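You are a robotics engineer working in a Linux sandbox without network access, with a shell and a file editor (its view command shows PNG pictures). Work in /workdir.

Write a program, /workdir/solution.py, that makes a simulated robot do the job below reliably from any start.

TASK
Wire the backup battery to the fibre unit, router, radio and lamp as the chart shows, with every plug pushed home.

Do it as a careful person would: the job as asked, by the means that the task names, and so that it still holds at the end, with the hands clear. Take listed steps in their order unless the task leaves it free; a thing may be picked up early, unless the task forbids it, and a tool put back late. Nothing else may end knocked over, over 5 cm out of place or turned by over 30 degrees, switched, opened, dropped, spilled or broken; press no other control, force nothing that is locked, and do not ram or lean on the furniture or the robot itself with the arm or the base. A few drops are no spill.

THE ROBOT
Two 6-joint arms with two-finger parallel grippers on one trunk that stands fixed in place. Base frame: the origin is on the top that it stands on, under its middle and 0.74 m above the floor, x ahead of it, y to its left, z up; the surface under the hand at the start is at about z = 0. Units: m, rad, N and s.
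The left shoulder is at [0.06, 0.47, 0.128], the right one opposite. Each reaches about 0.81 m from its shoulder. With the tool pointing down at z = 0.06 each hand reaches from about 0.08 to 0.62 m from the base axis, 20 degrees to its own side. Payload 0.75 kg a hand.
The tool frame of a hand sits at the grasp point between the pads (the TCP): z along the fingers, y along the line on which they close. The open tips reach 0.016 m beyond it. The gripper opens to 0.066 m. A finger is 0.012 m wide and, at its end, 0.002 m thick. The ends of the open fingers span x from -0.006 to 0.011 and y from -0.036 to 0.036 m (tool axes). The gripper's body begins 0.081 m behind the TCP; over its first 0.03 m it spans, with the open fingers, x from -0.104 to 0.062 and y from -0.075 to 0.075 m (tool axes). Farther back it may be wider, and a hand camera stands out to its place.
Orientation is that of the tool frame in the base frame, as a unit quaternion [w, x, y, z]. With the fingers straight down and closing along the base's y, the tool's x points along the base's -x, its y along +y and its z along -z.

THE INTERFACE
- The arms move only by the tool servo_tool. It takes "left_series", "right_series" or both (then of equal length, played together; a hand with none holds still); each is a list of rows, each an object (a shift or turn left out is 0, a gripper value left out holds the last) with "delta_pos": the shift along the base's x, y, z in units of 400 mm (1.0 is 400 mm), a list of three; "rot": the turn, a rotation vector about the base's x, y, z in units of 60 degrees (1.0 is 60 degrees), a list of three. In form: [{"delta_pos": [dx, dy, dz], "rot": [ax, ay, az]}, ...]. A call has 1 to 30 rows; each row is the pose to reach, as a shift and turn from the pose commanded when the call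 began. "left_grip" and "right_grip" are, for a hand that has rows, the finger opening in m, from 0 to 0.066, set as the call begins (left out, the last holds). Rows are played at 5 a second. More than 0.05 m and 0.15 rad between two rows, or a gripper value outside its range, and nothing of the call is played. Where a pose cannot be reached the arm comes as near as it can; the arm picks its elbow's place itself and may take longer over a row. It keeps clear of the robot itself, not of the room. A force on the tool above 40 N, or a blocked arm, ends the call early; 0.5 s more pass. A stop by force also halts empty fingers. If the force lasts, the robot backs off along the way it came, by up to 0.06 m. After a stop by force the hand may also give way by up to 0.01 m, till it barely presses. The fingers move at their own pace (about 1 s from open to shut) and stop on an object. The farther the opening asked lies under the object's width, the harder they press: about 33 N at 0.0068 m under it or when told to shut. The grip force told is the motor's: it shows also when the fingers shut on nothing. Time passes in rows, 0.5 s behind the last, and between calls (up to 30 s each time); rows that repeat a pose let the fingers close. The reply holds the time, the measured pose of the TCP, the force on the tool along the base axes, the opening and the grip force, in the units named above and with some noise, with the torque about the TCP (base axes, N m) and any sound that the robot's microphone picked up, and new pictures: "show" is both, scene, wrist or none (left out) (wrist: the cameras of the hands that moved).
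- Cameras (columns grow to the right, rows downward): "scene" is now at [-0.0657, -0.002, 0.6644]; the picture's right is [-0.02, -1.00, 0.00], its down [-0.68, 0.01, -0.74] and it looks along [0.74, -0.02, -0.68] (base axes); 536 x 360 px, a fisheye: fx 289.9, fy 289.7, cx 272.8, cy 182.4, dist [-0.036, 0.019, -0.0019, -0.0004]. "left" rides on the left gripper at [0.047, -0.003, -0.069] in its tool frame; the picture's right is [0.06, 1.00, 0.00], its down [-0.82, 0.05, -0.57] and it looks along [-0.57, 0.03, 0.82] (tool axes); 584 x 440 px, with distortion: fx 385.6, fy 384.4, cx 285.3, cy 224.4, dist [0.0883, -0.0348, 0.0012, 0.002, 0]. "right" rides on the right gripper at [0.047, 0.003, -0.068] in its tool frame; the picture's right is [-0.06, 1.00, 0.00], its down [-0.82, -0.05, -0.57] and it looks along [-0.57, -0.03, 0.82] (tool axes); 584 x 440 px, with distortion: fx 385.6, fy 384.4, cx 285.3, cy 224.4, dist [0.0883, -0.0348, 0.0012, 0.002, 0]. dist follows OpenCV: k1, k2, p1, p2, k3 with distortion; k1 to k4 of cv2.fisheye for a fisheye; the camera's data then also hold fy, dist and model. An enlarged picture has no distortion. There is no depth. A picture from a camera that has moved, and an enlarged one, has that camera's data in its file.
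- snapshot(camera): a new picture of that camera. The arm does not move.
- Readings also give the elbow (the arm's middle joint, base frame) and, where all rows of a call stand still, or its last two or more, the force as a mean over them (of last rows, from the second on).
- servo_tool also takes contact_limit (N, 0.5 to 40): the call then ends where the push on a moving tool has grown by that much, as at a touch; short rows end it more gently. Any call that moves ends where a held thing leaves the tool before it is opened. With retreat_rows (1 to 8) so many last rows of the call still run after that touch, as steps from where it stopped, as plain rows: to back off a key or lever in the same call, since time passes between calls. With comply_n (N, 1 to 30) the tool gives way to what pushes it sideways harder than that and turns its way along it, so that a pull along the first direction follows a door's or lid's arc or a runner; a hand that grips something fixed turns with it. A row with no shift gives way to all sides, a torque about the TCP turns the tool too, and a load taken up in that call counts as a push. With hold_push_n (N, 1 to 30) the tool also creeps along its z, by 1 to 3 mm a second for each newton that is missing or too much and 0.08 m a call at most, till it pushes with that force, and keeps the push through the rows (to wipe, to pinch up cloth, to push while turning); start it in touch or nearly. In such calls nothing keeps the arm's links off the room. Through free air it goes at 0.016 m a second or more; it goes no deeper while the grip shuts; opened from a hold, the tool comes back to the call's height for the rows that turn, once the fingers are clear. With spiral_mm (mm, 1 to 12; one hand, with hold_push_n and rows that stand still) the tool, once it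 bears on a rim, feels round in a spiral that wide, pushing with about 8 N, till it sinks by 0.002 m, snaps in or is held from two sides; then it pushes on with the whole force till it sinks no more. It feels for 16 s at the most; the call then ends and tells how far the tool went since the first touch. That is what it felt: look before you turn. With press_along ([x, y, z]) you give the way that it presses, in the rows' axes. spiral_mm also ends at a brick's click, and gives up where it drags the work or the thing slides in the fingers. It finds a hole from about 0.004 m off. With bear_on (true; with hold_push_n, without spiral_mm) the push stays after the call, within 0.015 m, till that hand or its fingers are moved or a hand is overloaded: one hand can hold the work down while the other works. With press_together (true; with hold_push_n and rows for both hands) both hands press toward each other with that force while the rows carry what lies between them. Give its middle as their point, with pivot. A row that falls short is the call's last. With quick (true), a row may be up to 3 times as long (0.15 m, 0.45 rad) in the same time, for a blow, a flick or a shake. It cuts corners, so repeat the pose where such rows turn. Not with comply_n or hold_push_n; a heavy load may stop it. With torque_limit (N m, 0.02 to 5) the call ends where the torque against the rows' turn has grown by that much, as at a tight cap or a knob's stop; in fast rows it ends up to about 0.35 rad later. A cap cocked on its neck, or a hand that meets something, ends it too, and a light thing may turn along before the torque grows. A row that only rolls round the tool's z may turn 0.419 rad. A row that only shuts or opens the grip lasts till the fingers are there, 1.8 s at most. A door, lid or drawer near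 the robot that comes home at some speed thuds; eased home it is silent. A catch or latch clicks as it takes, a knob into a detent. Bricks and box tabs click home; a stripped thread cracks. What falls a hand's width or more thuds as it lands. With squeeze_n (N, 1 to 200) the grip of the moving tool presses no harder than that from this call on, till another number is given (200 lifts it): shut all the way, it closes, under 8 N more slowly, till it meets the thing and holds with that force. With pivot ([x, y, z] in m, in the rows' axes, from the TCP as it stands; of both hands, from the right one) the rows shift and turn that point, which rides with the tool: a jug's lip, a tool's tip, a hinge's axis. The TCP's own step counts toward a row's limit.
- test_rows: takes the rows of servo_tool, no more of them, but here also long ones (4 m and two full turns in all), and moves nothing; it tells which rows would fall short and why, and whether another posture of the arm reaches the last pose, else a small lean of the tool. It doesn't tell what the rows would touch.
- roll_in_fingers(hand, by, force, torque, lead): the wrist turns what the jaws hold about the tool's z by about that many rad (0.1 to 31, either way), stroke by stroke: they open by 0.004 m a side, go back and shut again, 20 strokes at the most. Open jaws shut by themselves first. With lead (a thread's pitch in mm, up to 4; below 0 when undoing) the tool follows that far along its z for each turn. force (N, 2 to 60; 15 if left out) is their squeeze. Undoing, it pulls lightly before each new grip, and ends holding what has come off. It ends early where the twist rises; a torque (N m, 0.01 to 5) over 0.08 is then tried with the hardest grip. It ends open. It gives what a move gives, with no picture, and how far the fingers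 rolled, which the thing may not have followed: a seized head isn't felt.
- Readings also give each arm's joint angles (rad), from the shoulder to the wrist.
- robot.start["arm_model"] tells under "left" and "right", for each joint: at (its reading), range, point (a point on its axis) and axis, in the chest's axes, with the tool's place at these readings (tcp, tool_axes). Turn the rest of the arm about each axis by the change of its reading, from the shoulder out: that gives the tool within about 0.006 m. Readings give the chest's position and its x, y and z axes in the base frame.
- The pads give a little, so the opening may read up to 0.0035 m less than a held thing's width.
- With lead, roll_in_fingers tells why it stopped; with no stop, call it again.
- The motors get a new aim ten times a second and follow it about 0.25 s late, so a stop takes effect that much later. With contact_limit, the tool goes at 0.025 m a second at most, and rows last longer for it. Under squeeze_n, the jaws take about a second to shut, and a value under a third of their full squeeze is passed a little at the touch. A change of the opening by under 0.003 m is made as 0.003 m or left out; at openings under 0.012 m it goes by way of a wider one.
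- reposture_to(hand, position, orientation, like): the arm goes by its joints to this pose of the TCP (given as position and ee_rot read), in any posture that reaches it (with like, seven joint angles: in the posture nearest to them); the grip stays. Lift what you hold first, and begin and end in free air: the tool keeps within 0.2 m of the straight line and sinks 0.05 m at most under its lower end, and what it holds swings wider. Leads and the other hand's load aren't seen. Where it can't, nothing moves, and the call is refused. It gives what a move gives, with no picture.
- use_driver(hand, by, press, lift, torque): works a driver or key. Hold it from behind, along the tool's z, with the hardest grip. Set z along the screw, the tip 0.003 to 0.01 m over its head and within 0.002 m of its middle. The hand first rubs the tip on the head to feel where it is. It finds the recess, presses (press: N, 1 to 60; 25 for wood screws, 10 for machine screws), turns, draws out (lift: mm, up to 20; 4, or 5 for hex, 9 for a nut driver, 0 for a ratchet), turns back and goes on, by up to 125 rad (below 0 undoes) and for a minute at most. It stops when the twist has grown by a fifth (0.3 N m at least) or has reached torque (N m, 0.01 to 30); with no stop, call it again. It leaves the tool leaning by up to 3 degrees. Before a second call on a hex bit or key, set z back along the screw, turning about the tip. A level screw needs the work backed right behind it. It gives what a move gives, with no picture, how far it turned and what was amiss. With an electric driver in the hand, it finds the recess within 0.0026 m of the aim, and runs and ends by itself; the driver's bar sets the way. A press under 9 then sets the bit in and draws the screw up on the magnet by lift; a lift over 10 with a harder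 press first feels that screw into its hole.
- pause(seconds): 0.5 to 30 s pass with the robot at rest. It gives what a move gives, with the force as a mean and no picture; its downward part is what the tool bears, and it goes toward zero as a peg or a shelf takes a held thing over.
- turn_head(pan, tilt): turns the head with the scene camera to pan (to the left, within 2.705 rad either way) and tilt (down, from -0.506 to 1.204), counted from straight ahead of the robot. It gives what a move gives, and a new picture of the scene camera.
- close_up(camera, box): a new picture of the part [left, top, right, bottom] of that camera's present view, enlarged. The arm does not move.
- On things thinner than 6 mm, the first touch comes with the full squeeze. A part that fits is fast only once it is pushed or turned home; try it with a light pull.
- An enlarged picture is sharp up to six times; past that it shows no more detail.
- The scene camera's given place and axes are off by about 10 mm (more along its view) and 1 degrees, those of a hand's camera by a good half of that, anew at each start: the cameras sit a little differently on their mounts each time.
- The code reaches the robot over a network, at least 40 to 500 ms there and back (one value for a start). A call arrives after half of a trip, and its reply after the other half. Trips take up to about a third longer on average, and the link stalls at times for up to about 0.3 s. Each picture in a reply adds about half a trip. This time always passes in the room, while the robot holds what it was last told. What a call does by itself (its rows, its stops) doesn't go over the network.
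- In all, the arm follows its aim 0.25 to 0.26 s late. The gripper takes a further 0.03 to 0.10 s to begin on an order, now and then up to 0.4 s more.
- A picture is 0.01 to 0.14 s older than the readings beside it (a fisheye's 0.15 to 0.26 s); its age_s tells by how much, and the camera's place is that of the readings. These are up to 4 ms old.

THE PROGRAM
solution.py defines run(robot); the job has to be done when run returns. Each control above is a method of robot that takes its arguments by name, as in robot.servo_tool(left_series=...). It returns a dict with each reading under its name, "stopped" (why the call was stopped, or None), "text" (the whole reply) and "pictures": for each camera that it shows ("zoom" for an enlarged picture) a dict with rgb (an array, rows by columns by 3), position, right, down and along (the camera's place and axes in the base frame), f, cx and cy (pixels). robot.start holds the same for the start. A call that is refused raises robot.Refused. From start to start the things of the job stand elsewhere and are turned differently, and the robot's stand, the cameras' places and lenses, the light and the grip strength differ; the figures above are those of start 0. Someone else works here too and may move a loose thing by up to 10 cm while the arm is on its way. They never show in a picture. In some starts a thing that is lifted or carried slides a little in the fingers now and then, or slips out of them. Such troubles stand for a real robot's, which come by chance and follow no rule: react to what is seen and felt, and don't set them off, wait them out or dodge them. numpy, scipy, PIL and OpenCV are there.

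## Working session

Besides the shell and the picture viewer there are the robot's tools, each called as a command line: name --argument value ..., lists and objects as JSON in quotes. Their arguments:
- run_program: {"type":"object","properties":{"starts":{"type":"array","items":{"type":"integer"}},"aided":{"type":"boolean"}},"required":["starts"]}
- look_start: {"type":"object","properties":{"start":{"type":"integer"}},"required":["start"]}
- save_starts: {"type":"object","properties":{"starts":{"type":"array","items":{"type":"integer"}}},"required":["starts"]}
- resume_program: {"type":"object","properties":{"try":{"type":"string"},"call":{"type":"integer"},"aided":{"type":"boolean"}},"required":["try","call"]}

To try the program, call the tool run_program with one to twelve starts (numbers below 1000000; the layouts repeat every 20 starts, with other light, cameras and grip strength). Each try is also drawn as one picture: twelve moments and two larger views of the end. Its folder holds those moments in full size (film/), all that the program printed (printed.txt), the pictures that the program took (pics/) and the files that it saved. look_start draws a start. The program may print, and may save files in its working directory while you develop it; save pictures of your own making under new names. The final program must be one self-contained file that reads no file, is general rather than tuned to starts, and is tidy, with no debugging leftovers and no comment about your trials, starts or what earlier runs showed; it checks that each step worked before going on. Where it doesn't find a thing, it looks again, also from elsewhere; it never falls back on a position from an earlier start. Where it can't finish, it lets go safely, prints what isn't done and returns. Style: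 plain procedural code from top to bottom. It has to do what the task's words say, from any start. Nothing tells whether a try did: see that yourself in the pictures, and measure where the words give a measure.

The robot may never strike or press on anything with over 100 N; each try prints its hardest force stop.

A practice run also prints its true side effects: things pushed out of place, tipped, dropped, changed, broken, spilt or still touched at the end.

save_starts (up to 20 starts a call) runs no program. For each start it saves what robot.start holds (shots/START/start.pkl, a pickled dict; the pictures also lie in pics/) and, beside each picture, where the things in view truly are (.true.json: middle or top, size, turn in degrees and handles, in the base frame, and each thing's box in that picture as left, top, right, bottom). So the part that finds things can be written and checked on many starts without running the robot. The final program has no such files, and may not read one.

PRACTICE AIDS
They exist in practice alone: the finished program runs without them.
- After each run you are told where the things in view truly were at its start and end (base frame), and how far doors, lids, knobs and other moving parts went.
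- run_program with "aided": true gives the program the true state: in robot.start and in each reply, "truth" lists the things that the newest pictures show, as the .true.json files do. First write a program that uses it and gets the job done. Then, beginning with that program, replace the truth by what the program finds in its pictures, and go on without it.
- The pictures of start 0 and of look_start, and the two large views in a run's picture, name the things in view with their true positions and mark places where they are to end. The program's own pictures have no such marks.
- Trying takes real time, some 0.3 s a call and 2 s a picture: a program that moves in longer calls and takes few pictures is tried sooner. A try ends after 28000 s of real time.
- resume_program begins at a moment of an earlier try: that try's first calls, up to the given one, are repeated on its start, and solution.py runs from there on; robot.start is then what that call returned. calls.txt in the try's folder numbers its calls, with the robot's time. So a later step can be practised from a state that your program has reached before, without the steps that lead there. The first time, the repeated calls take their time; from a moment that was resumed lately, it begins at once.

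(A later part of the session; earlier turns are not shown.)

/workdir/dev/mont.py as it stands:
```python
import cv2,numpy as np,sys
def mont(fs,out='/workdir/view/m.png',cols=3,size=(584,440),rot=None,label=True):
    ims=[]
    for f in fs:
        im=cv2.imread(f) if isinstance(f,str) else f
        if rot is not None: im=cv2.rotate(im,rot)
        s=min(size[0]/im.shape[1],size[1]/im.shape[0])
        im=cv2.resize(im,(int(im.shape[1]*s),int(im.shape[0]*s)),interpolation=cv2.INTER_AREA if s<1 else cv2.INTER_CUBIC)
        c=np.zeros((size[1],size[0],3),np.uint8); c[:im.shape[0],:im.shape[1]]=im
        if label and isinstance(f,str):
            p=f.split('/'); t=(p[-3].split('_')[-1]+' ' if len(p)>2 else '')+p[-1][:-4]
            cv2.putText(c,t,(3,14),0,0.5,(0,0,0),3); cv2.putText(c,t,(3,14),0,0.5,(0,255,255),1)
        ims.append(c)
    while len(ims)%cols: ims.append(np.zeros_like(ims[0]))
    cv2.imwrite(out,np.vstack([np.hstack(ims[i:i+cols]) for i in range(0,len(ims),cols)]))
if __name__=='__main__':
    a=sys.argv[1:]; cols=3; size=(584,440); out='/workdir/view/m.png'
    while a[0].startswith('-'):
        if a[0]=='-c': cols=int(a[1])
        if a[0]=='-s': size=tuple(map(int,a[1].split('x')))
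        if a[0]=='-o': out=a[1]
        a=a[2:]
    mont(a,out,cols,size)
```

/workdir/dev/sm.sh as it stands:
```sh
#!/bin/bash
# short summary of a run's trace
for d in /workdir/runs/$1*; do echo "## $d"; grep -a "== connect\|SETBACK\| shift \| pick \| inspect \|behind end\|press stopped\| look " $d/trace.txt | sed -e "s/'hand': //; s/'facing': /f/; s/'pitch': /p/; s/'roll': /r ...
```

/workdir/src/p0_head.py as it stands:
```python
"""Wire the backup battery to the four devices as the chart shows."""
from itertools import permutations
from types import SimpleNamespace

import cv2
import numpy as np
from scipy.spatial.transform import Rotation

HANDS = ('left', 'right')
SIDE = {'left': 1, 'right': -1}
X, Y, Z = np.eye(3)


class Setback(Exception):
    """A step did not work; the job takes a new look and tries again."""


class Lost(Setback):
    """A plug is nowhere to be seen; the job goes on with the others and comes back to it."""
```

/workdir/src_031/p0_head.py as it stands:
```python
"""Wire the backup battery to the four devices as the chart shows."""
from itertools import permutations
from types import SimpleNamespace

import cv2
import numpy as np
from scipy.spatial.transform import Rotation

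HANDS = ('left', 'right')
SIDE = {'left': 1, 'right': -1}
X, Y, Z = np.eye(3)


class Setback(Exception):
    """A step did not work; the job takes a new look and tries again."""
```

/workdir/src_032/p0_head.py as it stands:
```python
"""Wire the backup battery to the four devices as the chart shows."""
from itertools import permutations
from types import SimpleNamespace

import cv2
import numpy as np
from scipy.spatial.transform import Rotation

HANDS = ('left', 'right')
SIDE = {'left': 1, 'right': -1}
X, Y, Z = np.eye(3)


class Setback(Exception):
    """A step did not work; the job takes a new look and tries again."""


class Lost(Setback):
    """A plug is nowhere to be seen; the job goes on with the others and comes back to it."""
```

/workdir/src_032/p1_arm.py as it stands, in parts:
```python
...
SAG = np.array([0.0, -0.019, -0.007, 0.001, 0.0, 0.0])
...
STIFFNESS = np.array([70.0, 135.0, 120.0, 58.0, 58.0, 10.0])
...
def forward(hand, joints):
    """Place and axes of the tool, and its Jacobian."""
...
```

```bash
cd /workdir && dev/sm.sh 032_start0; ls runs | tail -20
```

```text
## /workdir/runs/032_start0
42 89 look left 0.2761 [[0.5095 0.3301 1.564]]
45 93 shift [0.5082 0.3267 0.013] 75.47 to [0.5185 0.4761 0.006] 75.47 {'left', f0, p0, r0}
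48 96 pick orange round {'left', f0, p0, r0} [0.5019 0.3344 0.007] 76.3 0.000 0
61 122 look left 0.2761 [[0.5605 0.2211 1.572]]
64 126 shift [0.557 0.2186 0.011] 81.4 to [0.4285 0.4761 0.005] 81.4 {'left', f0, p0, r0}
67 130 pick white small {'left', f0, p0, r0} [0.5502 0.225 0.005] 83.08 0.000 0
82 160 look right -0.3239 [[0.3935 -0.3409 1.6]]
85 163 shift [0.3957 -0.339 0.012] -100 to [0.5185 -0.5239 0.006] -100 {'right', f0, p0, r0}
88 168 pick yellow round {'right', f0, p0, r0} [0.3897 -0.3386 0.008] -99.22 0.000 0
101 194 look right -0.3239 [[0.4375 -0.2539 1.583]]
104 198 shift [0.4387 -0.2541 0.009] -107 to [0.4285 -0.5239 0.006] -107 {'right', f0, p0, r0}
107 203 pick blue round {'right', f0, p0, r0} [0.4325 -0.2513 0.008] -106.3 0.000 0
118 225 == connect USB B 225.2
121 231 look right -0.024 [[0.4215 -0.013 1.595]]
128 244 pick orange flat {'left', f180, p22, r0, l0} [0.4125 -0.013 0.004] -100.1 -0.005 0
170 288 press stopped 17 
175 295 == connect USB B 294.6
177 296 inspect USB B {'left', f180, p18, r0, l-10} 0.9691 [7.946 -0.169 1.029] [0.000 -0.070 -0.029]
178 296 == connect USB A 296.5
180 301 look left -0.024 [[0.4805 -0.1199 1.6] [0.4685 -0.092 1.169]]
183 304 shift [0.4772 -0.1034 0.015] -70.98 to [0.3835 0.096 0.005] 158 {'right', f0, p-10, r-20}
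189 316 pick white flat {'right', f0, p0, r0} [0.4734 -0.097 0.006] -71.98 0.008 1
201 340 == connect USB A 340.1
207 355 look left 0.096 [[0.3895 0.076 1.545]]
211 359 pick white flat {'left', f180, p11, r0, l0} [0.3928 0.078 0.006] 173.4 -0.005 18
211 359 SETBACK the white plug cannot be taken this way
213 364 == connect USB A 363.5
215 367 shift [0.3928 0.078 0.006] 173.4 to [0.4885 0.1107 0.005] -178.3 {'left', f0, p0, r0}
219 374 pick white flat {'left', f0, p0, r0} [0.3888 0.077 0.007] 173.1 0.008 0
219 374 SETBACK the white plug cannot be taken this way
221 378 == connect USB A 378.5
225 386 pick white flat {'left', f180, p11, r0, l0} [0.3927 0.078 0.005] 173.5 -0.005 17
225 386 SETBACK the white plug cannot be taken this way
227 390 == connect USB A 390.5
229 394 shift [0.3927 0.078 0.005] 173.5 to [0.4885 0.1107 0.005] -178.4 {'left', f0, p0, r0}
233 401 pick white flat {'left', f0, p0, r0} [0.3887 0.076 0.007] 173.1 0.004 0
233 401 SETBACK the white plug cannot be taken this way
235 405 == connect USB A 405.4
239 413 pick white flat {'left', f180, p11, r0, l0} [0.393 0.078 0.005] 173.4 -0.005 17
239 413 SETBACK the white plug cannot be taken this way
241 417 == connect USB A 417.3
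243 421 shift [0.393 0.078 0.005] 173.4 to [0.4885 0.1107 0.005] -178.3 {'left', f0, p0, r0}
247 428 pick white flat {'left', f0, p0, r0} [0.3889 0.076 0.008] 173.1 0.000 0
258 448 == connect 9 V 448.1
262 459 look left -0.024 [[0.4695 -0.055 1.592]]
269 472 pick yellow round {'right', f180, p18, r0, l0} [0.4628 -0.043 0.003] 77.38 -0.005 58
269 472 SETBACK the yellow plug cannot be taken this way
271 476 == connect 9 V 476.2
274 483 shift [0.4628 -0.043 0.003] 77.38 to [0.4135 -0.098 0.006] -158 {'right', f0, p0, r0}
278 494 pick yellow round {'right', f0, p0, r0} [0.4662 -0.042 0.006] 76.17 0.008 6
278 494 SETBACK the yellow plug cannot be taken this way
280 498 == connect 9 V 498.2
284 506 pick yellow round {'right', f180, p18, r0, l0} [0.4631 -0.043 0.003] 77.27 -0.005 60
284 506 SETBACK the yellow plug cannot be taken this way
286 510 == connect 9 V 510.2
289 518 shift [0.4631 -0.043 0.003] 77.27 to [0.4135 -0.098 0.006] -158 {'right', f0, p0, r0}
293 528 pick yellow round {'right', f0, p0, r0} [0.466 -0.041 0.007] 76.36 0.008 3
293 528 SETBACK the yellow plug cannot be taken this way
295 533 == connect 9 V 532.7
299 540 pick yellow round {'right', f180, p18, r0, l0} [0.4632 -0.043 0.003] 77.3 -0.005 58
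299 540 SETBACK the yellow plug cannot be taken this way
301 545 == connect 9 V 544.8
304 552 shift [0.4632 -0.043 0.003] 77.3 to [0.4135 -0.098 0.006] -158 {'right', f0, p0, r0}
308 563 pick yellow round {'right', f0, p0, r0} [0.4663 -0.042 0.006] 76.26 0.008 5
308 563 SETBACK the yellow plug cannot be taken this way
310 567 == connect 9 V 567.4
314 575 pick yellow round {'right', f180, p18, r0, l0} [0.463 -0.043 0.003] 77.3 -0.005 58
314 575 SETBACK the yellow plug cannot be taken this way
316 580 == connect 12 V 579.6
319 586 look right -0.024 [[0.4515 -0.040 1.6]]
323 593 pick blue round {'right', f180, p18, r0, l20} [0.4443 -0.041 0.002] 97.15 -0.005 39
323 593 SETBACK the blue plug cannot be taken this way
325 597 == connect 12 V 597
327 602 shift [0.4443 -0.041 0.002] 97.15 to [0.4135 -0.046 0.006] -159.3 {'right', f0, p0, r0}
331 612 pick blue round {'right', f0, p0, r0} [0.4469 -0.039 0.006] 96.35 0.004 4
343 636 == connect 12 V 636.3
346 643 look right -0.046 [[0.4285 0.010 1.585]]
350 648 pick blue round {'right', f180, p18, r10, l20} [0.4249 0.006 0.010] 141.3 -0.005 0
391 696 == connect 12 V 695.8
393 698 inspect 12 V {'right', f180, p18, r0, l20} 0.9638 [10.81 0.6618 -1.516] [-0.001 0.084 -1.683]
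394 698 == connect router 697.5
396 703 look right -0.5239 [[0.4405 -0.4589 1.6]]
399 707 shift [0.4415 -0.4596 0.010] -99.32 to [0.4285 -0.244 0.006] 159.8 {'right', f0, p0, r0}
402 712 pick blue round {'right', f0, p0, r0} [0.4403 -0.4555 0.009] -98.71 0.004 0
414 737 == connect router 737.1
417 745 look right -0.244 [[0.4405 -0.25 1.595]]
421 750 pick blue round {'right', f180, p18, r0, l0} [0.4336 -0.255 0.002] 153.3 -0.005 0
462 796 == connect router 796.2
464 798 inspect router {'right', f180, p18, r0, l0} 0.9606 [9.491 1.316 -0.5588] [-0.015 1.488 -1.159]
465 798 == connect fibre unit 797.9
467 802 look right -0.5239 [[0.5235 -0.5049 1.577]]
470 806 shift [0.522 -0.5036 0.012] -97.89 to [0.4435 -0.3756 0.006] 159.5 {'right', f0, p0, r0}
473 812 pick yellow round {'right', f0, p0, r0} [0.5205 -0.4989 0.008] -97.5 0.004 0
485 836 == connect fibre unit 835.6
489 848 look right -0.3756 [[0.4485 -0.3886 1.6]]
493 853 pick yellow round {'right', f180, p18, r-10, l0} [0.4475 -0.387 0.008] -177.1 -0.005 3
531 896 == connect fibre unit 896.5
533 898 inspect fibre unit {'right', f180, p18, r0, l0} 0.9453 [9.647 1.223 -0.2419] [0.003 -1.011 -0.3603]
534 898 == connect radio 898.2
540 913 look left 0.4761 [[0.4395 0.4121 1.547]]
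543 918 shift [0.4409 0.4107 0.008] 105.7 to [0.4285 0.1751 0.005] -161.4 {'left', f0, p0, r0}
546 924 pick white small {'left', f0, p0, r0} [0.4331 0.4112 0.007] 106.3 0.004 0
558 948 == connect radio 947.5
561 958 look left 0.1751 [[0.4885 0.1041 1.6] [0.4385 0.1721 1.575] [0.5185 0.1021 1.173]]
565 963 pick white small {'left', f180, p26, r0, l0} [0.436 0.1806 0.002] -152.3 -0.005 0
610 1010 press stopped 17 
615 1016 == connect radio 1016
617 1018 inspect radio {'left', f180, p18, r0, l0} 0.9679 [5.379 0.3751 1.465] [0.003 0.5075 0.6446]
618 1018 == connect lamp 1018
620 1022 look left 0.4761 [[0.5245 0.4571 1.586]]
623 1026 shift [0.5222 0.4555 0.016] 78.87 to [0.4435 0.3236 0.006] -158 {'left', f0, p0, r0}
626 1031 pick orange round {'left', f0, p0, r0} [0.5155 0.4575 0.007] 79.25 0.004 0
638 1056 == connect lamp 1056
642 1069 look left 0.3236 [[0.4545 0.3716 1.595]]
645 1072 shift [0.4561 0.369 0.011] 150.8 to [0.4435 0.3236 0.006] -172.7 {'left', f0, p0, r0}
649 1081 pick orange round {'left', f0, p0, r0} [0.4474 0.3746 0.007] 151.4 0.004 0
660 1103 == connect lamp 1103
664 1115 look left 0.3236 [[0.4535 0.3386 1.6]]
668 1120 pick orange round {'left', f180, p22, r10, l0} [0.45 0.3411 0.003] 170 -0.005 0
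709 1167 == connect lamp 1167
711 1169 inspect lamp {'left', f180, p18, r0, l0} 0.9609 [9.591 0.2494 0.3168] [0.007 1.229 0.6729]
712 1169 == connect USB B 1169
714 1172 inspect USB B {'left', f180, p18, r0, l-10} 0.975 [8.007 -0.3774 1.288] [0.003 -3.977 -0.081]
727 1197 press stopped 18 
727 1197  behind end [8.692 -1.462 -0.8592] [-1.9 2.7 0.2]
730 1202 == connect USB B 1202
732 1204 inspect USB B {'left', f180, p18, r0, l-10} 0.9705 [7.323 0.1782 0.9025] [0.022 0.7302 3.451]
733 1204 == connect USB A 1204
735 1208 look left 0.1107 [[0.4925 0.077 1.6] [0.5225 0.080 1.179]]
739 1212 pick white flat {'left', f180, p11, r-8, l0} [0.4982 0.083 0.005] -170.4 -0.005 0
795 1277 press stopped 17 
800 1283 == connect USB A 1283
802 1286 inspect USB A {'left', f180, p18, r0, l-20} 0.9691 [6.91 -0.879 -0.2267] [0.006 0.7713 0.8369]
803 1286 == connect 9 V 1286
809 1301 look right -0.042 [[0.4635 -0.015 1.6]]
812 1304 shift [0.4646 -0.019 0.009] 111.9 to [0.4435 -0.1125 0.006] -163 {'right', f0, p0, r0}
816 1314 pick yellow round {'right', f0, p-10, r0} [0.4584 -0.018 0.004] 111.3 0.004 0
827 1337 == connect 9 V 1337
830 1344 look right -0.1125 [[0.4375 -0.097 1.594]]
834 1349 pick yellow round {'right', f180, p14, r0, l0} [0.4337 -0.098 0.005] -169.4 -0.005 3
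876 1392 press stopped 20 
881 1398 == connect 9 V 1398
883 1400 inspect 9 V {'right', f180, p18, r0, l10} 0.9918 [8.62 2.33 -3.034] [-0.030 3.015 -1.141]
899 1432 press stopped 18 
899 1432  behind end [7.768 1.619 1.08] [-4.9 -4.5 0.7]
902 1438 == connect 9 V 1438
904 1439 inspect 9 V {'right', f180, p18, r0, l10} 0.9928 [9.509 1.951 -2.753] [0.031 -0.9223 -3.8]
916 1460 press stopped 18 
916 1460  behind end [7.578 2.322 0.1175] [-6.5 -5.1 0.2]
919 1465 == connect 9 V 1465
921 1467 inspect 9 V {'right', f180, p18, r0, l10} 0.9933 [10.18 1.514 -3.045] [0.042 -1.249 -3.852]
934 1489 press stopped 21 
934 1489  behind end [8.037 1.302 -0.4674] [-6.9 -5.3 -1.2]
937 1495 == connect 9 V 1495
939 1496 inspect 9 V {'right', f180, p18, r0, l10} 0.9934 [10.07 1.672 -3.049] [0.023 -0.6844 -3.839]
951 1517 press stopped 21 
951 1517  behind end [8.024 1.259 1.549] [-5.5 -3.1 -0.1]
954 1522 == connect 9 V 1522
956 1524 inspect 9 V {'right', f180, p18, r0, l10} 0.9944 [10.12 1.531 -2.983] [-0.008 0.246 -3.76]
968 1544 press stopped 18 
968 1544  behind end [8.752 1.306 -0.3123] [-3.5 -1.6 0.6]
971 1549 == connect 12 V 1549
973 1551 inspect 12 V {'right', f180, p18, r0, l20} 0.9673 [10.86 0.5715 -1.125] [-0.009 -1.855 0.5767]
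974 1551 == connect router 1551
976 1554 inspect router {'right', f180, p18, r0, l0} 0.9692 [9.298 1.311 -0.5225] [0.008 -0.585 -1.522]
977 1554 == connect fibre unit 1554
979 1557 inspect fibre unit {'right', f180, p18, r0, l0} 0.9586 [9.78 1.583 -0.007] [0.009 -2.002 -0.488]
980 1557 == connect radio 1557
986 1573 inspect radio {'left', f180, p18, r0, l0} 0.9731 [5.607 0.5066 2.027] [-0.060 -4.451 1.534]
999 1597 press stopped 15 
999 1597  behind end [6.751 0.051 -0.2856] [0.2 0.5 0.5]
1002 1602 == connect radio 1602
1004 1604 inspect radio {'left', f180, p18, r0, l0} 0.9692 [4.897 0.3916 1.64] [-0.002 -0.3795 0.719]
1005 1604 == connect lamp 1604
1007 1607 inspect lamp {'left', f180, p18, r0, l0} 0.9538 [9.381 0.2551 0.2091] [0.003 0.5794 0.5543]
1008 1607 == connect USB B 1607
1010 1611 inspect USB B {'left', f180, p18, r0, l-10} 0.979 [6.986 0.2256 1.081] [0.007 0.2427 3.365]
1011 1611 == connect USB A 1611
1013 1613 inspect USB A {'left', f180, p18, r0, l-20} 0.9557 [7.292 -0.8707 -0.1943] [-0.001 -0.9047 0.097]
1014 1613 == connect 9 V 1613
1020 1629 inspect 9 V {'right', f180, p18, r0, l10} 0.9931 [11.12 1.801 -2.707] [0.042 -1.226 -3.899]
1021 1629 == connect 12 V 1629
1023 1632 inspect 12 V {'right', f180, p18, r0, l20} 0.9698 [10.45 0.9376 -1.049] [-0.008 -1.66 0.5652]
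1024 1632 == connect router 1632
1026 1634 inspect router {'right', f180, p18, r0, l0} 0.9606 [9.894 1.242 -0.5076] [0.012 -0.9718 -1.432]
1027 1634 == connect fibre unit 1634
1029 1638 inspect fibre unit {'right', f180, p18, r0, l0} 0.949 [9.361 1.177 -0.021] [0.007 -1.579 -0.5102]
1030 1638 == connect radio 1638
1036 1653 inspect radio {'left', f180, p18, r0, l0} 0.971 [4.991 0.3327 1.632] [-0.002 -0.3895 0.6156]
1037 1653 == connect lamp 1653
1039 1656 inspect lamp {'left', f180, p18, r0, l0} 0.9625 [9.535 0.2842 0.3913] [0.003 0.643 0.5239]
019_start7
019_start8
019_start9
020_start0
021_start0
022_start0
023_start0
024_start0
025_start0
026_start0
027_start0
028_start0
029_start0
030_start0
031_start0
031_start1
031_start2
032_start0
032_start2
033_start0
```

```bash
cd /workdir && awk '$1>=846 && $1<=880' runs/032_start0/trace.txt | cut -c1-210; echo; awk '$1>=400 && $1<=432' runs/031_start1/trace.txt | cut -c1-210
```

```text
846 1366  hole 0.8289
846 1366  sight 0.9791 miss [-24.72 0.061 0.4497] gap 33.33 [-0.1538 -0.1952 -0.029] at [320.2 -95.73 39.89] [-3.06 -2.379 0.273] F [-10.2 -11.1 -1.6]
848 1368  hole 0.8376
848 1368  sight 0.9495 miss [-18.7 -0.4203 0.1937] gap 27.85 [0.018 -0.445 -0.1453] at [320.1 -95.79 40.01] [-3.004 -2.43 0.3592] F [12.7 12.7 -1.6]
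849 1368 held 0.9509 [-4.434 0.068 12.71] [-27.08 -0.051 18.19] [0.051 13.6 0.2881] 0.011
851 1370  sight 0.9341 miss [-12.59 -0.3001 0.3667] gap 21.43 [0.1219 -0.2983 -0.2596] at [320.1 -95.81 40.1] [-3.004 -2.426 0.3595] F [12 13 -1]
853 1372  sight 0.9349 miss [-12.09 0.7921 -0.4746] gap 21.99 [-0.035 0.3459 -0.059] at [320.1 -95.77 39.97] [-3.003 -2.421 0.3603] F [10.3 10.1 -2.4]
855 1374  sight 0.933 miss [-8.205 1.187 -0.7362] gap 18.45 [0.1244 0.3911 0.2111] at [320.1 -95.81 40.36] [-3.001 -2.418 0.3612] F [11.6 12.4 -3.2]
857 1377  sight 0.9334 miss [-2.585 -0.4499 0.4226] gap 11.29 [-0.1912 0.023 0.1327] at [320.1 -95.75 40.52] [-3 -2.417 0.3628] F [11.2 11.3 -1.3]
859 1379 held 0.9746 [-4.434 0.045 13.21] [-26.79 -0.001 19.78] [0.019 16.37 0.1139] 0.011
860 1379  sight 0.9134 miss [2.708 -0.1471 -1.481] gap 7.661 [-0.2055 2.749 0.2714] at [320 -95.72 40.93] [-2.999 -2.416 0.3641] F [11 12.4 -1.4]
860 1379 drive 5 0.010 False slid -0.1174
862 1382 held 0.975 [-4.44 0.048 13.25] [-26.74 -0.037 19.99] [0.032 16.81 0.208] 0.011
863 1382  sight 0.9681 miss [4.007 -0.1407 -1.173] gap 5.804 [0.008 3.188 0.1079] at [320 -95.7 40.56] [-2.998 -2.416 0.3661] F [11.3 7.3 -6.7]
863 1382 drive 5 1.51 True slid -0.1329
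865 1384 held 0.9809 [-4.398 0.035 13.28] [-26.64 -0.1454 20.22] [0.067 17.34 0.441] 0.011
866 1384  sight 0.9525 miss [6.307 -0.15 -1.53] gap 3.841 [0.1066 3.497 -0.671] at [320 -95.8 40.87] [-2.996 -2.416 0.3685] F [18.8 13.3 -2.1]
866 1384 drive 8 1.51 True slid -0.098
868 1386 held 0.9891 [-4.342 -0.052 13.27] [-26.57 -0.5064 20.25] [0.1688 17.43 1.109] 0.011
869 1386  sight 0.9189 miss [7.104 -0.2727 -1.82] gap 3.322 [-0.008 3.724 -1.839] at [320 -96.16 41.05] [-2.994 -2.416 0.3711] F [27.9 18.4 -2.8]
869 1386 drive 11 1.51 True slid -0.041
871 1388 held 0.9899 [-4.245 -0.125 13.25] [-26.45 -0.7731 20.29] [0.2403 17.59 1.582] 0.011
872 1388  sight 0.871 miss [7.132 -0.2666 -1.816] gap 3.166 [-0.1565 4.068 -2.621] at [320 -96.11 41.07] [-2.992 -2.416 0.3733] F [32.6 20.6 -1.8]
872 1388 drive 14 1.51 True slid 0.057
874 1390 held 0.9737 [-2.671 -0.1497 13.09] [-24.74 -0.9065 20.53] [0.2696 18.62 1.85] 0.011
875 1390  sight 0.9216 miss [6.898 -0.3422 -1.654] gap 2.992 [-0.045 4.672 -3.246] at [320 -96.03 40.93] [-2.988 -2.416 0.3765] F [29.3 13.5 -4.7]
875 1390 drive 17 1.51 True slid 1.624
876 1392 press stopped 20 stopped in row 5 (right hand): the force on the tool passed its limit 
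877 1392 held 0.9871 [-0.6898 0.002 12.69] [-22.91 -0.5825 19.69] [0.2232 17.48 1.426] 0.011
878 1392  sight 0.9589 miss [8.685 -0.568 -2.069] gap 2.22 [0.028 2.974 -3.043] at [320 -96.26 41.16] [-2.987 -2.416 0.3787] F [-7.8 -7.4 -4.2]
878 1392 drive 20 1.51 True slid 3.645

401 715  sight 0.9427 miss [-17.65 -0.7194 1.188] gap 24.34 [-0.007 -0.1072 0.060] at [318.8 -49.02 40.64] [-2.075 -0.2323 1.316] F [12.8 10.9 -1.2]
403 718  sight 0.939 miss [-12.33 0.4478 0.9149] gap 19.71 [0.092 -0.072 0.033] at [318.8 -49.13 40.76] [-2.076 -0.232 1.316] F [12.3 10.8 -1.7]
405 720  sight 0.9486 miss [-7.235 0.2773 -0.2302] gap 17.03 [0.1147 -0.031 0.081] at [318.8 -49.07 40.81] [-2.076 -0.2314 1.316] F [11.5 12.3 -2.1]
407 722  sight 0.9375 miss [-2.377 0.6142 0.3697] gap 10.86 [-0.045 0.2348 0.1192] at [318.8 -49.04 40.79] [-2.075 -0.231 1.318] F [12.5 11.5 -3.1]
409 725 held 0.9923 [-1.91 0.086 11.94] [-23.91 -0.1562 19.61] [-19.72 18.93 3.941] 0.011
410 725  sight 0.958 miss [2.257 -0.025 0.7781] gap 5.401 [-0.1997 0.5626 0.3398] at [318.8 -48.88 40.89] [-2.074 -0.2311 1.319] F [11.1 11 -2.6]
410 725 drive 5 0.010 False slid 0.015
412 727 held 0.9847 [-1.778 0.080 12.26] [-23.29 -0.1626 21.2] [-19.63 22.24 4.525] 0.011
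413 727  sight 0.9233 miss [5.237 -0.5476 -1.19] gap 5.084 [-0.097 2.867 -1.229] at [318.8 -48.92 40.88] [-2.073 -0.2312 1.32] F [3.5 -1.6 4]
413 727 drive 5 1.51 True slid 0.035
415 729 held 0.9952 [-1.756 0.074 12.24] [-23.27 -0.1771 21.17] [-19.63 22.21 4.54] 0.011
416 729  sight 0.9124 miss [7.036 -0.5813 -1.194] gap 3.444 [0.010 2.462 -2.053] at [318.8 -49.11 40.78] [-2.072 -0.2313 1.321] F [22.6 16 -3.6]
416 729 drive 8 1.51 True slid 0.062
418 731 held 0.9951 [-1.734 0.043 12.29] [-23.22 -0.2834 21.3] [-19.59 22.37 4.754] 0.011
419 731  sight 0.9332 miss [7.27 -0.6023 -1.186] gap 3.059 [-0.1781 2.754 -2.606] at [318.8 -49.09 40.6] [-2.071 -0.2314 1.323] F [21.5 12.5 -6.5]
419 731 drive 11 1.51 True slid 0.065
421 733 held 0.9963 [-1.636 -0.004 12.43] [-23.03 -0.4788 21.65] [-19.5 22.89 5.216] 0.011
422 733  sight 0.9225 miss [7.706 -0.7114 -1.326] gap 2.699 [-0.1419 3.132 -3.263] at [318.8 -49.12 40.74] [-2.07 -0.2315 1.324] F [23.5 12.5 -7]
422 733 drive 14 1.51 True slid 0.1128
424 735 held 0.9959 [-1.294 -0.022 12.46] [-22.56 -0.5712 21.96] [-19.45 23.57 5.522] 0.011
425 735  sight 0.8893 miss [9.161 -0.855 -1.497] gap 1.491 [-0.054 3.279 -3.878] at [318.8 -49.3 40.46] [-2.07 -0.2315 1.324] F [29.8 14.7 -7.4]
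425 735 drive 17 1.51 True slid 0.4229
426 737 press stopped 20 stopped in row 3 (right hand): the force on the tool passed its limit 
427 737 held 0.9951 [-1.213 0.029 12.43] [-22.44 -0.4745 22.02] [-19.47 23.84 5.455] 0.011
428 737  sight 0.8793 miss [9.251 -0.8884 -1.595] gap 1.445 [0.016 3.529 -3.976] at [318.8 -48.94 40.84] [-2.069 -0.2315 1.324] F [-0.7 -1.5 -0.9]
428 737 drive 20 1.51 True slid 0.5111
431 742 == connect 9 V 742.4
```

```bash
cd /workdir && cat dev/sv.py dev/sf.py; cat > dev/sw.py <<'E'
# sw.py RUN lo hi : per servo call: aim-q (mrad), force, moment, moment about tool z
import sys,glob,numpy as np
exec(open('/workdir/src/p0_head.py').read()+open('/workdir/src/p1_arm.py').read())
d=np.loadtxt(glob.glob('/workdir/runs/%s*/servo.txt'%sys.argv[1])[0])
np.set_printoptions(precision=1,suppress=True,linewidth=200)
for r in d[(d[:,0]>=int(sys.argv[2]))&(d[:,0]<=int(sys.argv[3]))]:
    h='left' if r[1]>0 else 'right'; aim,q,F,M=r[3:9],r[9:15],r[15:18],r[18:21]
    p,a,J=forward(h,q); tau=J.T@np.r_[F,M]
    print(int(r[0]),int(r[2]),'p',p*1000,'yaw %.1f'%np.degrees(np.arctan2(-a[0,1],a[1,1])),'aim-q',(aim-q-SAG)*1000,'F',F,'tau',np.round(tau,2).tolist(),'way',r[21:27].astype(int),'trim',r[27:33]*1000)
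E
python3 dev/sw.py 032_start0 852 880; python3 dev/sw.py 031_start1 404 430
```

```text
exec(open('/workdir/dev/off.py').read())
np.set_printoptions(precision=1,suppress=True,linewidth=220)
S=np.loadtxt(glob.glob('/workdir/runs/%s*/servo.txt'%sys.argv[1])[0]); a,b=int(sys.argv[2]),int(sys.argv[3])
for r in S[(S[:,0]>=a)&(S[:,0]<=b)]:
    h='left' if r[1]>0 else 'right'; aim,q,F,way,trim=r[3:9],r[9:15],r[15:18],r[21:27],r[27:33]
    want=aim-SAG-FRICTION*way-trim
    p,ax,_=forward(h,q); pw=forward(h,want)[0]
    print(int(r[0]),h[0],int(r[2]),'p',p*1000,'want',pw*1000,'short',(want-q)*1000,'way',way.astype(int),'trim',trim*1000,'F',F,'reach %.3f'%np.linalg.norm(wrist_offset(h,p,ax)))
# forces estimated from the joints' deflection
exec(open('/workdir/dev/off.py').read())
np.set_printoptions(precision=1,suppress=True,linewidth=220)
S=np.loadtxt(glob.glob('/workdir/runs/%s*/servo.txt'%sys.argv[1])[0]); a,b=int(sys.argv[2]),int(sys.argv[3])
for r in S[(S[:,0]>=a)&(S[:,0]<=b)]:
    h='left' if r[1]>0 else 'right'; aim,q,F,M,way,trim=r[3:9],r[9:15],r[15:18],r[18:21],r[21:27],r[27:33]
    p,ax,J=forward(h,q)
    tq=(aim-SAG-trim-q)*STIFFNESS; 
    W=np.linalg.solve(J.T,tq-FRICTION*STIFFNESS*way)
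    print(int(r[0]),h[0],int(r[2]),'p',p*1000,'rot',np.degrees(turn_vector(ax@np.diag([1,-1,-1.]))),'tq',np.round(tq,2).tolist(),'way',way.astype(int),'trim',trim*1000,'Fest',W[:3],np.round(W[3:],2).tolist(),'F',F)
852 0 p [362.2 -95.6  52.8] yaw -179.5 aim-q [  5.6 -16.6   4.2  -4.1   1.8  -2.3] F [10.3 10.1 -2.4] tau [-0.83, -0.05, -3.56, -0.08, -3.04, 0.0] way [ 1 -1  1 -1 -1 -1] trim [ 2.6 -4.5  2.6 -5.  -2.3 -0.3]
854 0 p [358.3 -95.9  52.8] yaw -179.2 aim-q [  5.5 -16.    3.9   1.    1.6   0.3] F [11.6 12.4 -3.2] tau [-0.64, 0.49, -3.76, -0.01, -3.21, 0.01] way [ 1 -1  1 -1 -1 -1] trim [ 3.1 -3.1 -0.1 -3.1  1.2 -0.3]
856 0 p [352.7 -94.3  53.6] yaw -179.3 aim-q [  4.4 -15.5   4.7   0.7   1.1   5. ] F [11.2 11.3 -1.3] tau [-0.86, -0.35, -3.97, -0.24, -2.95, -0.0] way [ 1 -1  1  1 -1  1] trim [ 3.2 -2.3 -1.2 -0.6  2.4  0.6]
858 0 p [347.5 -94.6  53.5] yaw -179.3 aim-q [  5.3 -14.9   4.1  -0.3   1.6   6.5] F [11.  12.4 -1.4] tau [-0.51, -0.34, -4.17, -0.03, -3.06, -0.02] way [ 1 -1  1  1 -1  1] trim [ 3.  -1.8 -1.5 -1.1  2.9  1.3]
861 0 p [346.2 -94.6  53.6] yaw -179.4 aim-q [ 30.1 -12.8  -1.4   8.7  17.7   2.5] F [11.3  7.3 -6.7] tau [-2.22, 1.85, -2.36, -0.84, -3.12, 0.03] way [ 1 -1 -1 -1  1  1] trim [ 3.  -1.8 -1.5 -1.1  2.9  1.3]
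864 0 p [343.9 -95.1  53.6] yaw -179.9 aim-q [47.  -9.  15.2 19.2 17.1 -5.7] F [18.8 13.3 -2.1] tau [-3.36, -0.87, -6.1, -1.2, -4.68, 0.1] way [ 1 -1  1  1 -1  1] trim [ 3.  -1.8 -1.5 -1.1  2.9  1.3]
867 0 p [343.  -96.   53.6] yaw 179.6 aim-q [66.7 -6.  17.7 27.  29.3 -9.6] F [27.9 18.4 -2.8] tau [-5.35, -1.05, -8.57, -1.67, -6.41, 0.12] way [ 1 -1  1  1 -1  1] trim [ 3.  -1.8 -1.5 -1.1  2.9  1.3]
870 0 p [342.8 -96.4  53.8] yaw 179.3 aim-q [ 83.6  -2.2  19.8  35.   42.  -13. ] F [32.6 20.6 -1.8] tau [-6.5, -1.92, -10.29, -2.12, -7.39, 0.16] way [ 1 -1  1  1 -1  1] trim [ 3.  -1.8 -1.5 -1.1  2.9  1.3]
873 0 p [341.5 -96.5  54.2] yaw 178.9 aim-q [100.3  -0.6  25.3  37.2  43.7 -17.8] F [29.3 13.5 -4.7] tau [-7.36, -0.42, -7.77, -2.72, -6.44, 0.2] way [ 1 -1  1  1 -1  1] trim [ 3.  -1.8 -1.5 -1.1  2.9  1.3]
876 1 p [337.9 -96.3  53.2] yaw 178.7 aim-q [115.4  -0.   28.1  37.8  47.5 -21.1] F [-7.8 -7.4 -4.2] tau [0.86, 2.78, 4.2, 0.05, 1.98, 0.0] way [ 1 -1  1  1 -1  1] trim [ 3.  -1.8 -1.5 -1.1  2.9  1.3]
879 0 p [338.1 -95.5  53.9] yaw -179.8 aim-q [  5.5 -16.4   7.4   2.6  -2.2  -3.2] F [ 7.4 10.4 -9.3] tau [0.09, 3.64, -1.13, 0.05, -2.56, 0.06] way [ 1 -1  1  1 -1  1] trim [ 3.  -1.8 -1.5 -1.1  2.9  1.3]
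880 0 p [338.9 -94.2  61.6] yaw -179.4 aim-q [ 5.1 -0.4  8.3  2.4 -1.5  3.8] F [ 5.2  5.1 -3.4] tau [-0.52, 1.24, -1.08, -0.26, -1.4, 0.02] way [ 1 -1  1  1 -1  1] trim [ 3.  -1.8 -1.5 -1.1  2.9  1.3]
404 0 p [355.1 -51.6  50.9] yaw -177.7 aim-q [  3.6 -20.4  10.9   5.5  -8.5  -3.9] F [11.5 12.3 -2.1] tau [-1.07, 0.03, -3.86, 0.3, -3.07, 0.02] way [ 1 -1  1  1 -1 -1] trim [ 1.4 -3.4  0.8  0.9 -2.3 -1.6]
406 0 p [350.2 -52.   51.6] yaw -177.6 aim-q [  2.5 -13.9   1.9   6.2  -2.   -0.9] F [12.5 11.5 -3.1] tau [-1.7, 0.51, -3.69, -0.04, -3.13, -0.06] way [ 1 -1  1  1 -1 -1] trim [ 1.5 -4.1  1.8  1.5 -3.4 -1.7]
408 0 p [345.5 -51.2  52.2] yaw -177.4 aim-q [  2.  -13.6   4.6   7.   -0.8   1.5] F [11.1 11.  -2.6] tau [-1.36, 0.33, -3.51, 0.12, -2.87, -0.04] way [ 1 -1  1  1 -1 -1] trim [ 1.2 -2.5 -0.2  2.  -2.1 -0.8]
411 0 p [342.6 -51.6  51.4] yaw -178.2 aim-q [27.8 19.2  6.5  7.1 10.7 -5. ] F [ 3.5 -1.6  4. ] tau [-2.04, -2.33, -1.71, -0.26, -0.55, 0.0] way [-1  1  1  1 -1 -1] trim [ 1.2 -2.5 -0.2  2.  -2.1 -0.8]
414 0 p [340.8 -52.2  51.1] yaw -179.1 aim-q [ 53.7 -11.5  13.5   8.8  19.  -11.1] F [22.6 16.  -3.6] tau [-5.04, -0.21, -6.73, -0.37, -5.52, 0.13] way [ 1 -1  1  1 -1  1] trim [ 1.2 -2.5 -0.2  2.  -2.1 -0.8]
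417 0 p [340.5 -52.5  51.1] yaw -179.3 aim-q [ 74.1  -9.4  18.1  13.   33.  -10.9] F [21.5 12.5 -6.5] tau [-5.86, 0.97, -5.53, -0.79, -5.55, 0.17] way [ 1 -1  1  1 -1  1] trim [ 1.2 -2.5 -0.2  2.  -2.1 -0.8]
420 0 p [340.  -52.8  51.4] yaw -179.5 aim-q [ 92.   -6.1  21.6  18.2  41.3 -13. ] F [23.5 12.5 -7. ] tau [-6.73, 0.91, -6.0, -1.26, -6.11, 0.12] way [ 1 -1  1  1 -1  1] trim [ 1.2 -2.5 -0.2  2.  -2.1 -0.8]
423 0 p [338.3 -53.2  51.1] yaw -179.8 aim-q [110.4  -5.1  24.4  18.6  47.3 -15.8] F [29.8 14.7 -7.4] tau [-8.74, 0.83, -7.44, -1.49, -7.18, 0.19] way [ 1 -1  1  1 -1  1] trim [ 1.2 -2.5 -0.2  2.  -2.1 -0.8]
426 1 p [338.1 -52.8  51.5] yaw -180.0 aim-q [129.4  -7.8  39.6  25.3  50.4 -19.9] F [-0.7 -1.5 -0.9] tau [-0.16, 0.56, 0.7, -0.1, 0.28, 0.02] way [ 1 -1  1  1 -1  1] trim [ 1.2 -2.5 -0.2  2.  -2.1 -0.8]
429 0 p [338.2 -52.2  51.9] yaw -178.5 aim-q [  5.3 -13.1   0.8   1.3  -1.   -5.1] F [ 6.4  6.  -9.8] tau [-0.99, 4.45, 0.43, -0.46, -1.64, 0.11] way [ 1 -1  1  1 -1  1] trim [ 1.2 -2.5 -0.2  2.  -2.1 -0.8]
430 0 p [338.8 -51.   58.8] yaw -177.8 aim-q [ 4.6  0.4  1.5  0.9 -0.2  1.9] F [ 4.8  4.  -3.7] tau [-0.8, 1.68, -0.46, -0.28, -1.01, 0.03] way [ 1 -1  1  1 -1  1] trim [ 1.2 -2.5 -0.2  2.  -2.1 -0.8]
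```

```bash
cd /workdir && cat > dev/sx.py <<'E'
# tip force estimated from wrist joints only (4,5) and base joint
exec(open('/workdir/dev/off.py').read())
np.set_printoptions(precision=1,suppress=True,linewidth=220)
S=np.loadtxt(glob.glob('/workdir/runs/%s*/servo.txt'%sys.argv[1])[0]); a,b=int(sys.argv[2]),int(sys.argv[3])
for r in S[(S[:,0]>=a)&(S[:,0]<=b)]:
    h='left' if r[1]>0 else 'right'; aim,q,F,M,way,trim=r[3:9],r[9:15],r[15:18],r[18:21],r[21:27],r[27:33]
    p,ax,J=forward(h,q); tip=ax@np.array([-0.027,0,0.019])
    Jt=J[:3]+np.cross(J[3:].T,tip).T
    tq=(aim-SAG-q)*STIFFNESS
    f=np.linalg.solve(Jt[:2,3:5].T,tq[3:5])
    print(int(r[0]),h[0],'q',np.round(q,2).tolist(),'tq',np.round(tq,2).tolist(),'Fxy(4,5)',f,'implied tq',np.round(Jt[:2].T@f,2).tolist(),'F',F,'M',M.tolist())
E
python3 dev/sx.py 032_start0 856 874; python3 dev/sx.py 031_start1 408 424;  python3 dev/sx.py 032_start0 372 388; python3 dev/sx.py 032_start0 690 706
```

```text
856 r q [0.86, 0.62, 1.26, 0.11, 1.44, -2.31] tq [0.31, -2.09, 0.56, 0.04, 0.07, 0.05] Fxy(4,5) [-0.4 -0.1] implied tq [0.11, 0.03, 0.09, 0.04, 0.07, -0.0] F [11.2 11.3 -1.3] M [-0.22, 0.07, 0.04]
858 r q [0.87, 0.6, 1.28, 0.12, 1.43, -2.31] tq [0.37, -2.01, 0.49, -0.02, 0.09, 0.06] Fxy(4,5) [-0.2 -0.4] implied tq [-0.0, 0.04, 0.13, -0.02, 0.09, -0.01] F [11.  12.4 -1.4] M [-0.2, 0.13, 0.05]
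861 r q [0.87, 0.6, 1.28, 0.12, 1.43, -2.3] tq [2.11, -1.72, -0.17, 0.5, 1.02, 0.02] Fxy(4,5) [-5.1 -2. ] implied tq [1.41, 0.42, 1.45, 0.5, 1.02, -0.05] F [11.3  7.3 -6.7] M [0.25, -0.25, -0.07]
864 r q [0.87, 0.6, 1.29, 0.12, 1.42, -2.29] tq [3.29, -1.22, 1.83, 1.11, 0.99, -0.06] Fxy(4,5) [-7.2 -0. ] implied tq [2.69, 0.41, 1.4, 1.11, 0.99, 0.0] F [18.8 13.3 -2.1] M [0.02, -0.29, -0.09]
867 r q [0.87, 0.59, 1.3, 0.12, 1.41, -2.28] tq [4.67, -0.81, 2.12, 1.56, 1.7, -0.1] Fxy(4,5) [-11.1  -1. ] implied tq [3.88, 0.7, 2.41, 1.56, 1.7, -0.03] F [27.9 18.4 -2.8] M [-0.03, 0.0, -0.12]
870 r q [0.87, 0.59, 1.31, 0.12, 1.41, -2.28] tq [5.85, -0.3, 2.37, 2.03, 2.44, -0.13] Fxy(4,5) [-15.2  -2.1] implied tq [5.13, 0.99, 3.46, 2.03, 2.44, -0.06] F [32.6 20.6 -1.8] M [-0.05, -0.12, -0.15]
873 r q [0.87, 0.59, 1.31, 0.13, 1.41, -2.28] tq [7.02, -0.08, 3.03, 2.16, 2.54, -0.18] Fxy(4,5) [-16.  -2.] implied tq [5.45, 1.03, 3.6, 2.16, 2.54, -0.06] F [29.3 13.5 -4.7] M [0.2, -0.48, -0.22]
408 r q [0.8, 0.62, 1.31, 0.47, 1.27, -2.59] tq [0.14, -1.84, 0.56, 0.41, -0.05, 0.01] Fxy(4,5) [-1.2  1.8] implied tq [0.96, -0.03, -0.12, 0.41, -0.05, 0.05] F [11.1 11.  -2.6] M [-0.18, 0.13, 0.15]
411 r q [0.8, 0.62, 1.31, 0.47, 1.28, -2.58] tq [1.94, 2.6, 0.78, 0.41, 0.62, -0.05] Fxy(4,5) [-3.9  0. ] implied tq [1.63, 0.23, 0.78, 0.41, 0.62, 0.0] F [ 3.5 -1.6  4. ] M [0.14, -0.21, -0.12]
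414 r q [0.8, 0.62, 1.33, 0.48, 1.27, -2.57] tq [3.76, -1.55, 1.62, 0.51, 1.1, -0.11] Fxy(4,5) [-6.1 -0.8] implied tq [2.35, 0.41, 1.42, 0.51, 1.1, -0.02] F [22.6 16.  -3.6] M [-0.15, -0.01, -0.09]
417 r q [0.8, 0.61, 1.34, 0.48, 1.26, -2.57] tq [5.19, -1.27, 2.17, 0.76, 1.91, -0.11] Fxy(4,5) [-10.1  -1.8] implied tq [3.78, 0.71, 2.47, 0.76, 1.91, -0.04] F [21.5 12.5 -6.5] M [0.27, -0.31, -0.39]
420 r q [0.8, 0.61, 1.34, 0.48, 1.26, -2.57] tq [6.44, -0.82, 2.6, 1.06, 2.4, -0.13] Fxy(4,5) [-13.   -1.8] implied tq [5.01, 0.88, 3.08, 1.06, 2.4, -0.04] F [23.5 12.5 -7. ] M [0.23, -0.64, -0.43]
423 r q [0.8, 0.61, 1.34, 0.49, 1.26, -2.56] tq [7.73, -0.69, 2.92, 1.08, 2.74, -0.16] Fxy(4,5) [-14.5  -2.6] implied tq [5.45, 1.02, 3.56, 1.08, 2.74, -0.07] F [29.8 14.7 -7.4] M [0.17, -0.42, -0.41]
372 r q [0.82, 0.61, 1.31, 0.41, 1.23, -2.54] tq [0.35, -2.01, -0.01, 0.13, 0.27, 0.08] Fxy(4,5) [-1.4 -0.2] implied tq [0.55, 0.1, 0.34, 0.13, 0.27, -0.0] F [12.3 11.3 -2.1] M [-0.19, 0.14, 0.13]
374 r q [0.83, 0.6, 1.33, 0.41, 1.23, -2.53] tq [0.38, -2.45, 0.54, 0.26, 0.13, 0.02] Fxy(4,5) [-1.4  0.7] implied tq [0.77, 0.04, 0.14, 0.26, 0.13, 0.02] F [ 7.6  8.5 -4.9] M [0.08, -0.08, -0.01]
377 r q [0.83, 0.6, 1.34, 0.42, 1.23, -2.53] tq [1.82, -1.45, 0.59, 0.29, 1.27, -0.06] Fxy(4,5) [-5.7 -2.4] implied tq [1.81, 0.49, 1.7, 0.29, 1.27, -0.06] F [15.3 14.4 -6. ] M [0.07, -0.3, -0.21]
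380 r q [0.83, 0.59, 1.35, 0.42, 1.22, -2.52] tq [3.62, -1.6, 1.63, 0.64, 1.19, -0.05] Fxy(4,5) [-6.7 -0.8] implied tq [2.62, 0.45, 1.54, 0.64, 1.19, -0.02] F [19.1 12.5 -2.8] M [0.07, -0.3, -0.19]
383 r q [0.83, 0.59, 1.37, 0.43, 1.21, -2.52] tq [5.1, -1.35, 2.2, 0.77, 1.92, -0.04] Fxy(4,5) [-9.8 -2.2] implied tq [3.61, 0.73, 2.52, 0.77, 1.92, -0.05] F [28.9 20.3 -4. ] M [-0.06, -0.07, -0.07]
386 r q [0.83, 0.58, 1.37, 0.43, 1.21, -2.52] tq [6.57, -1.35, 3.32, 1.09, 2.35, -0.03] Fxy(4,5) [-12.6  -2.1] implied tq [4.8, 0.88, 3.07, 1.09, 2.35, -0.05] F [32.6 20.  -3.8] M [-0.07, -0.15, -0.14]
690 l q [0.4, 0.25, 1.88, 0.12, 1.32, -2.79] tq [0.03, 0.36, 2.71, -0.32, -0.97, 0.03] Fxy(4,5) [ 5.2 -0.1] implied tq [-0.73, -0.4, -1.72, -0.32, -0.97, 0.0] F [ 9.  -3.1 -2.4] M [0.05, 0.27, 0.03]
692 l q [0.41, 0.24, 1.9, 0.11, 1.3, -2.79] tq [0.05, 0.42, 2.92, -0.15, -0.88, 0.05] Fxy(4,5) [ 4.4 -0.7] implied tq [-0.46, -0.36, -1.57, -0.15, -0.88, 0.02] F [11.  -3.8 -1.8] M [0.11, 0.17, -0.06]
695 l q [0.41, 0.24, 1.91, 0.12, 1.31, -2.78] tq [0.38, 1.22, 2.28, -0.22, 0.42, 0.03] Fxy(4,5) [-1.6  1.6] implied tq [-0.17, 0.18, 0.77, -0.22, 0.42, -0.04] F [10.5 -3.2 -6.5] M [-0.02, -0.41, 0.04]
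698 l q [0.41, 0.23, 1.92, 0.12, 1.3, -2.78] tq [1.28, 1.71, 4.77, 0.11, 0.57, -0.03] Fxy(4,5) [-2.9  0.4] implied tq [0.32, 0.24, 1.02, 0.11, 0.57, -0.01] F [20.8 -5.  -1.7] M [0.09, -0.14, 0.01]
701 l q [0.41, 0.22, 1.93, 0.13, 1.3, -2.78] tq [1.91, 2.31, 4.94, -0.12, 1.09, -0.03] Fxy(4,5) [-5.   2.2] implied tq [0.2, 0.46, 1.98, -0.12, 1.09, -0.06] F [26.8 -6.1 -1.5] M [0.03, 0.08, 0.03]
704 l q [0.41, 0.21, 1.95, 0.13, 1.29, -2.77] tq [2.54, 2.54, 6.4, 0.07, 1.86, -0.04] Fxy(4,5) [-9.   2.6] implied tq [0.7, 0.77, 3.37, 0.07, 1.86, -0.07] F [30.3 -6.7 -2.9] M [-0.3, -0.47, 0.24]
```

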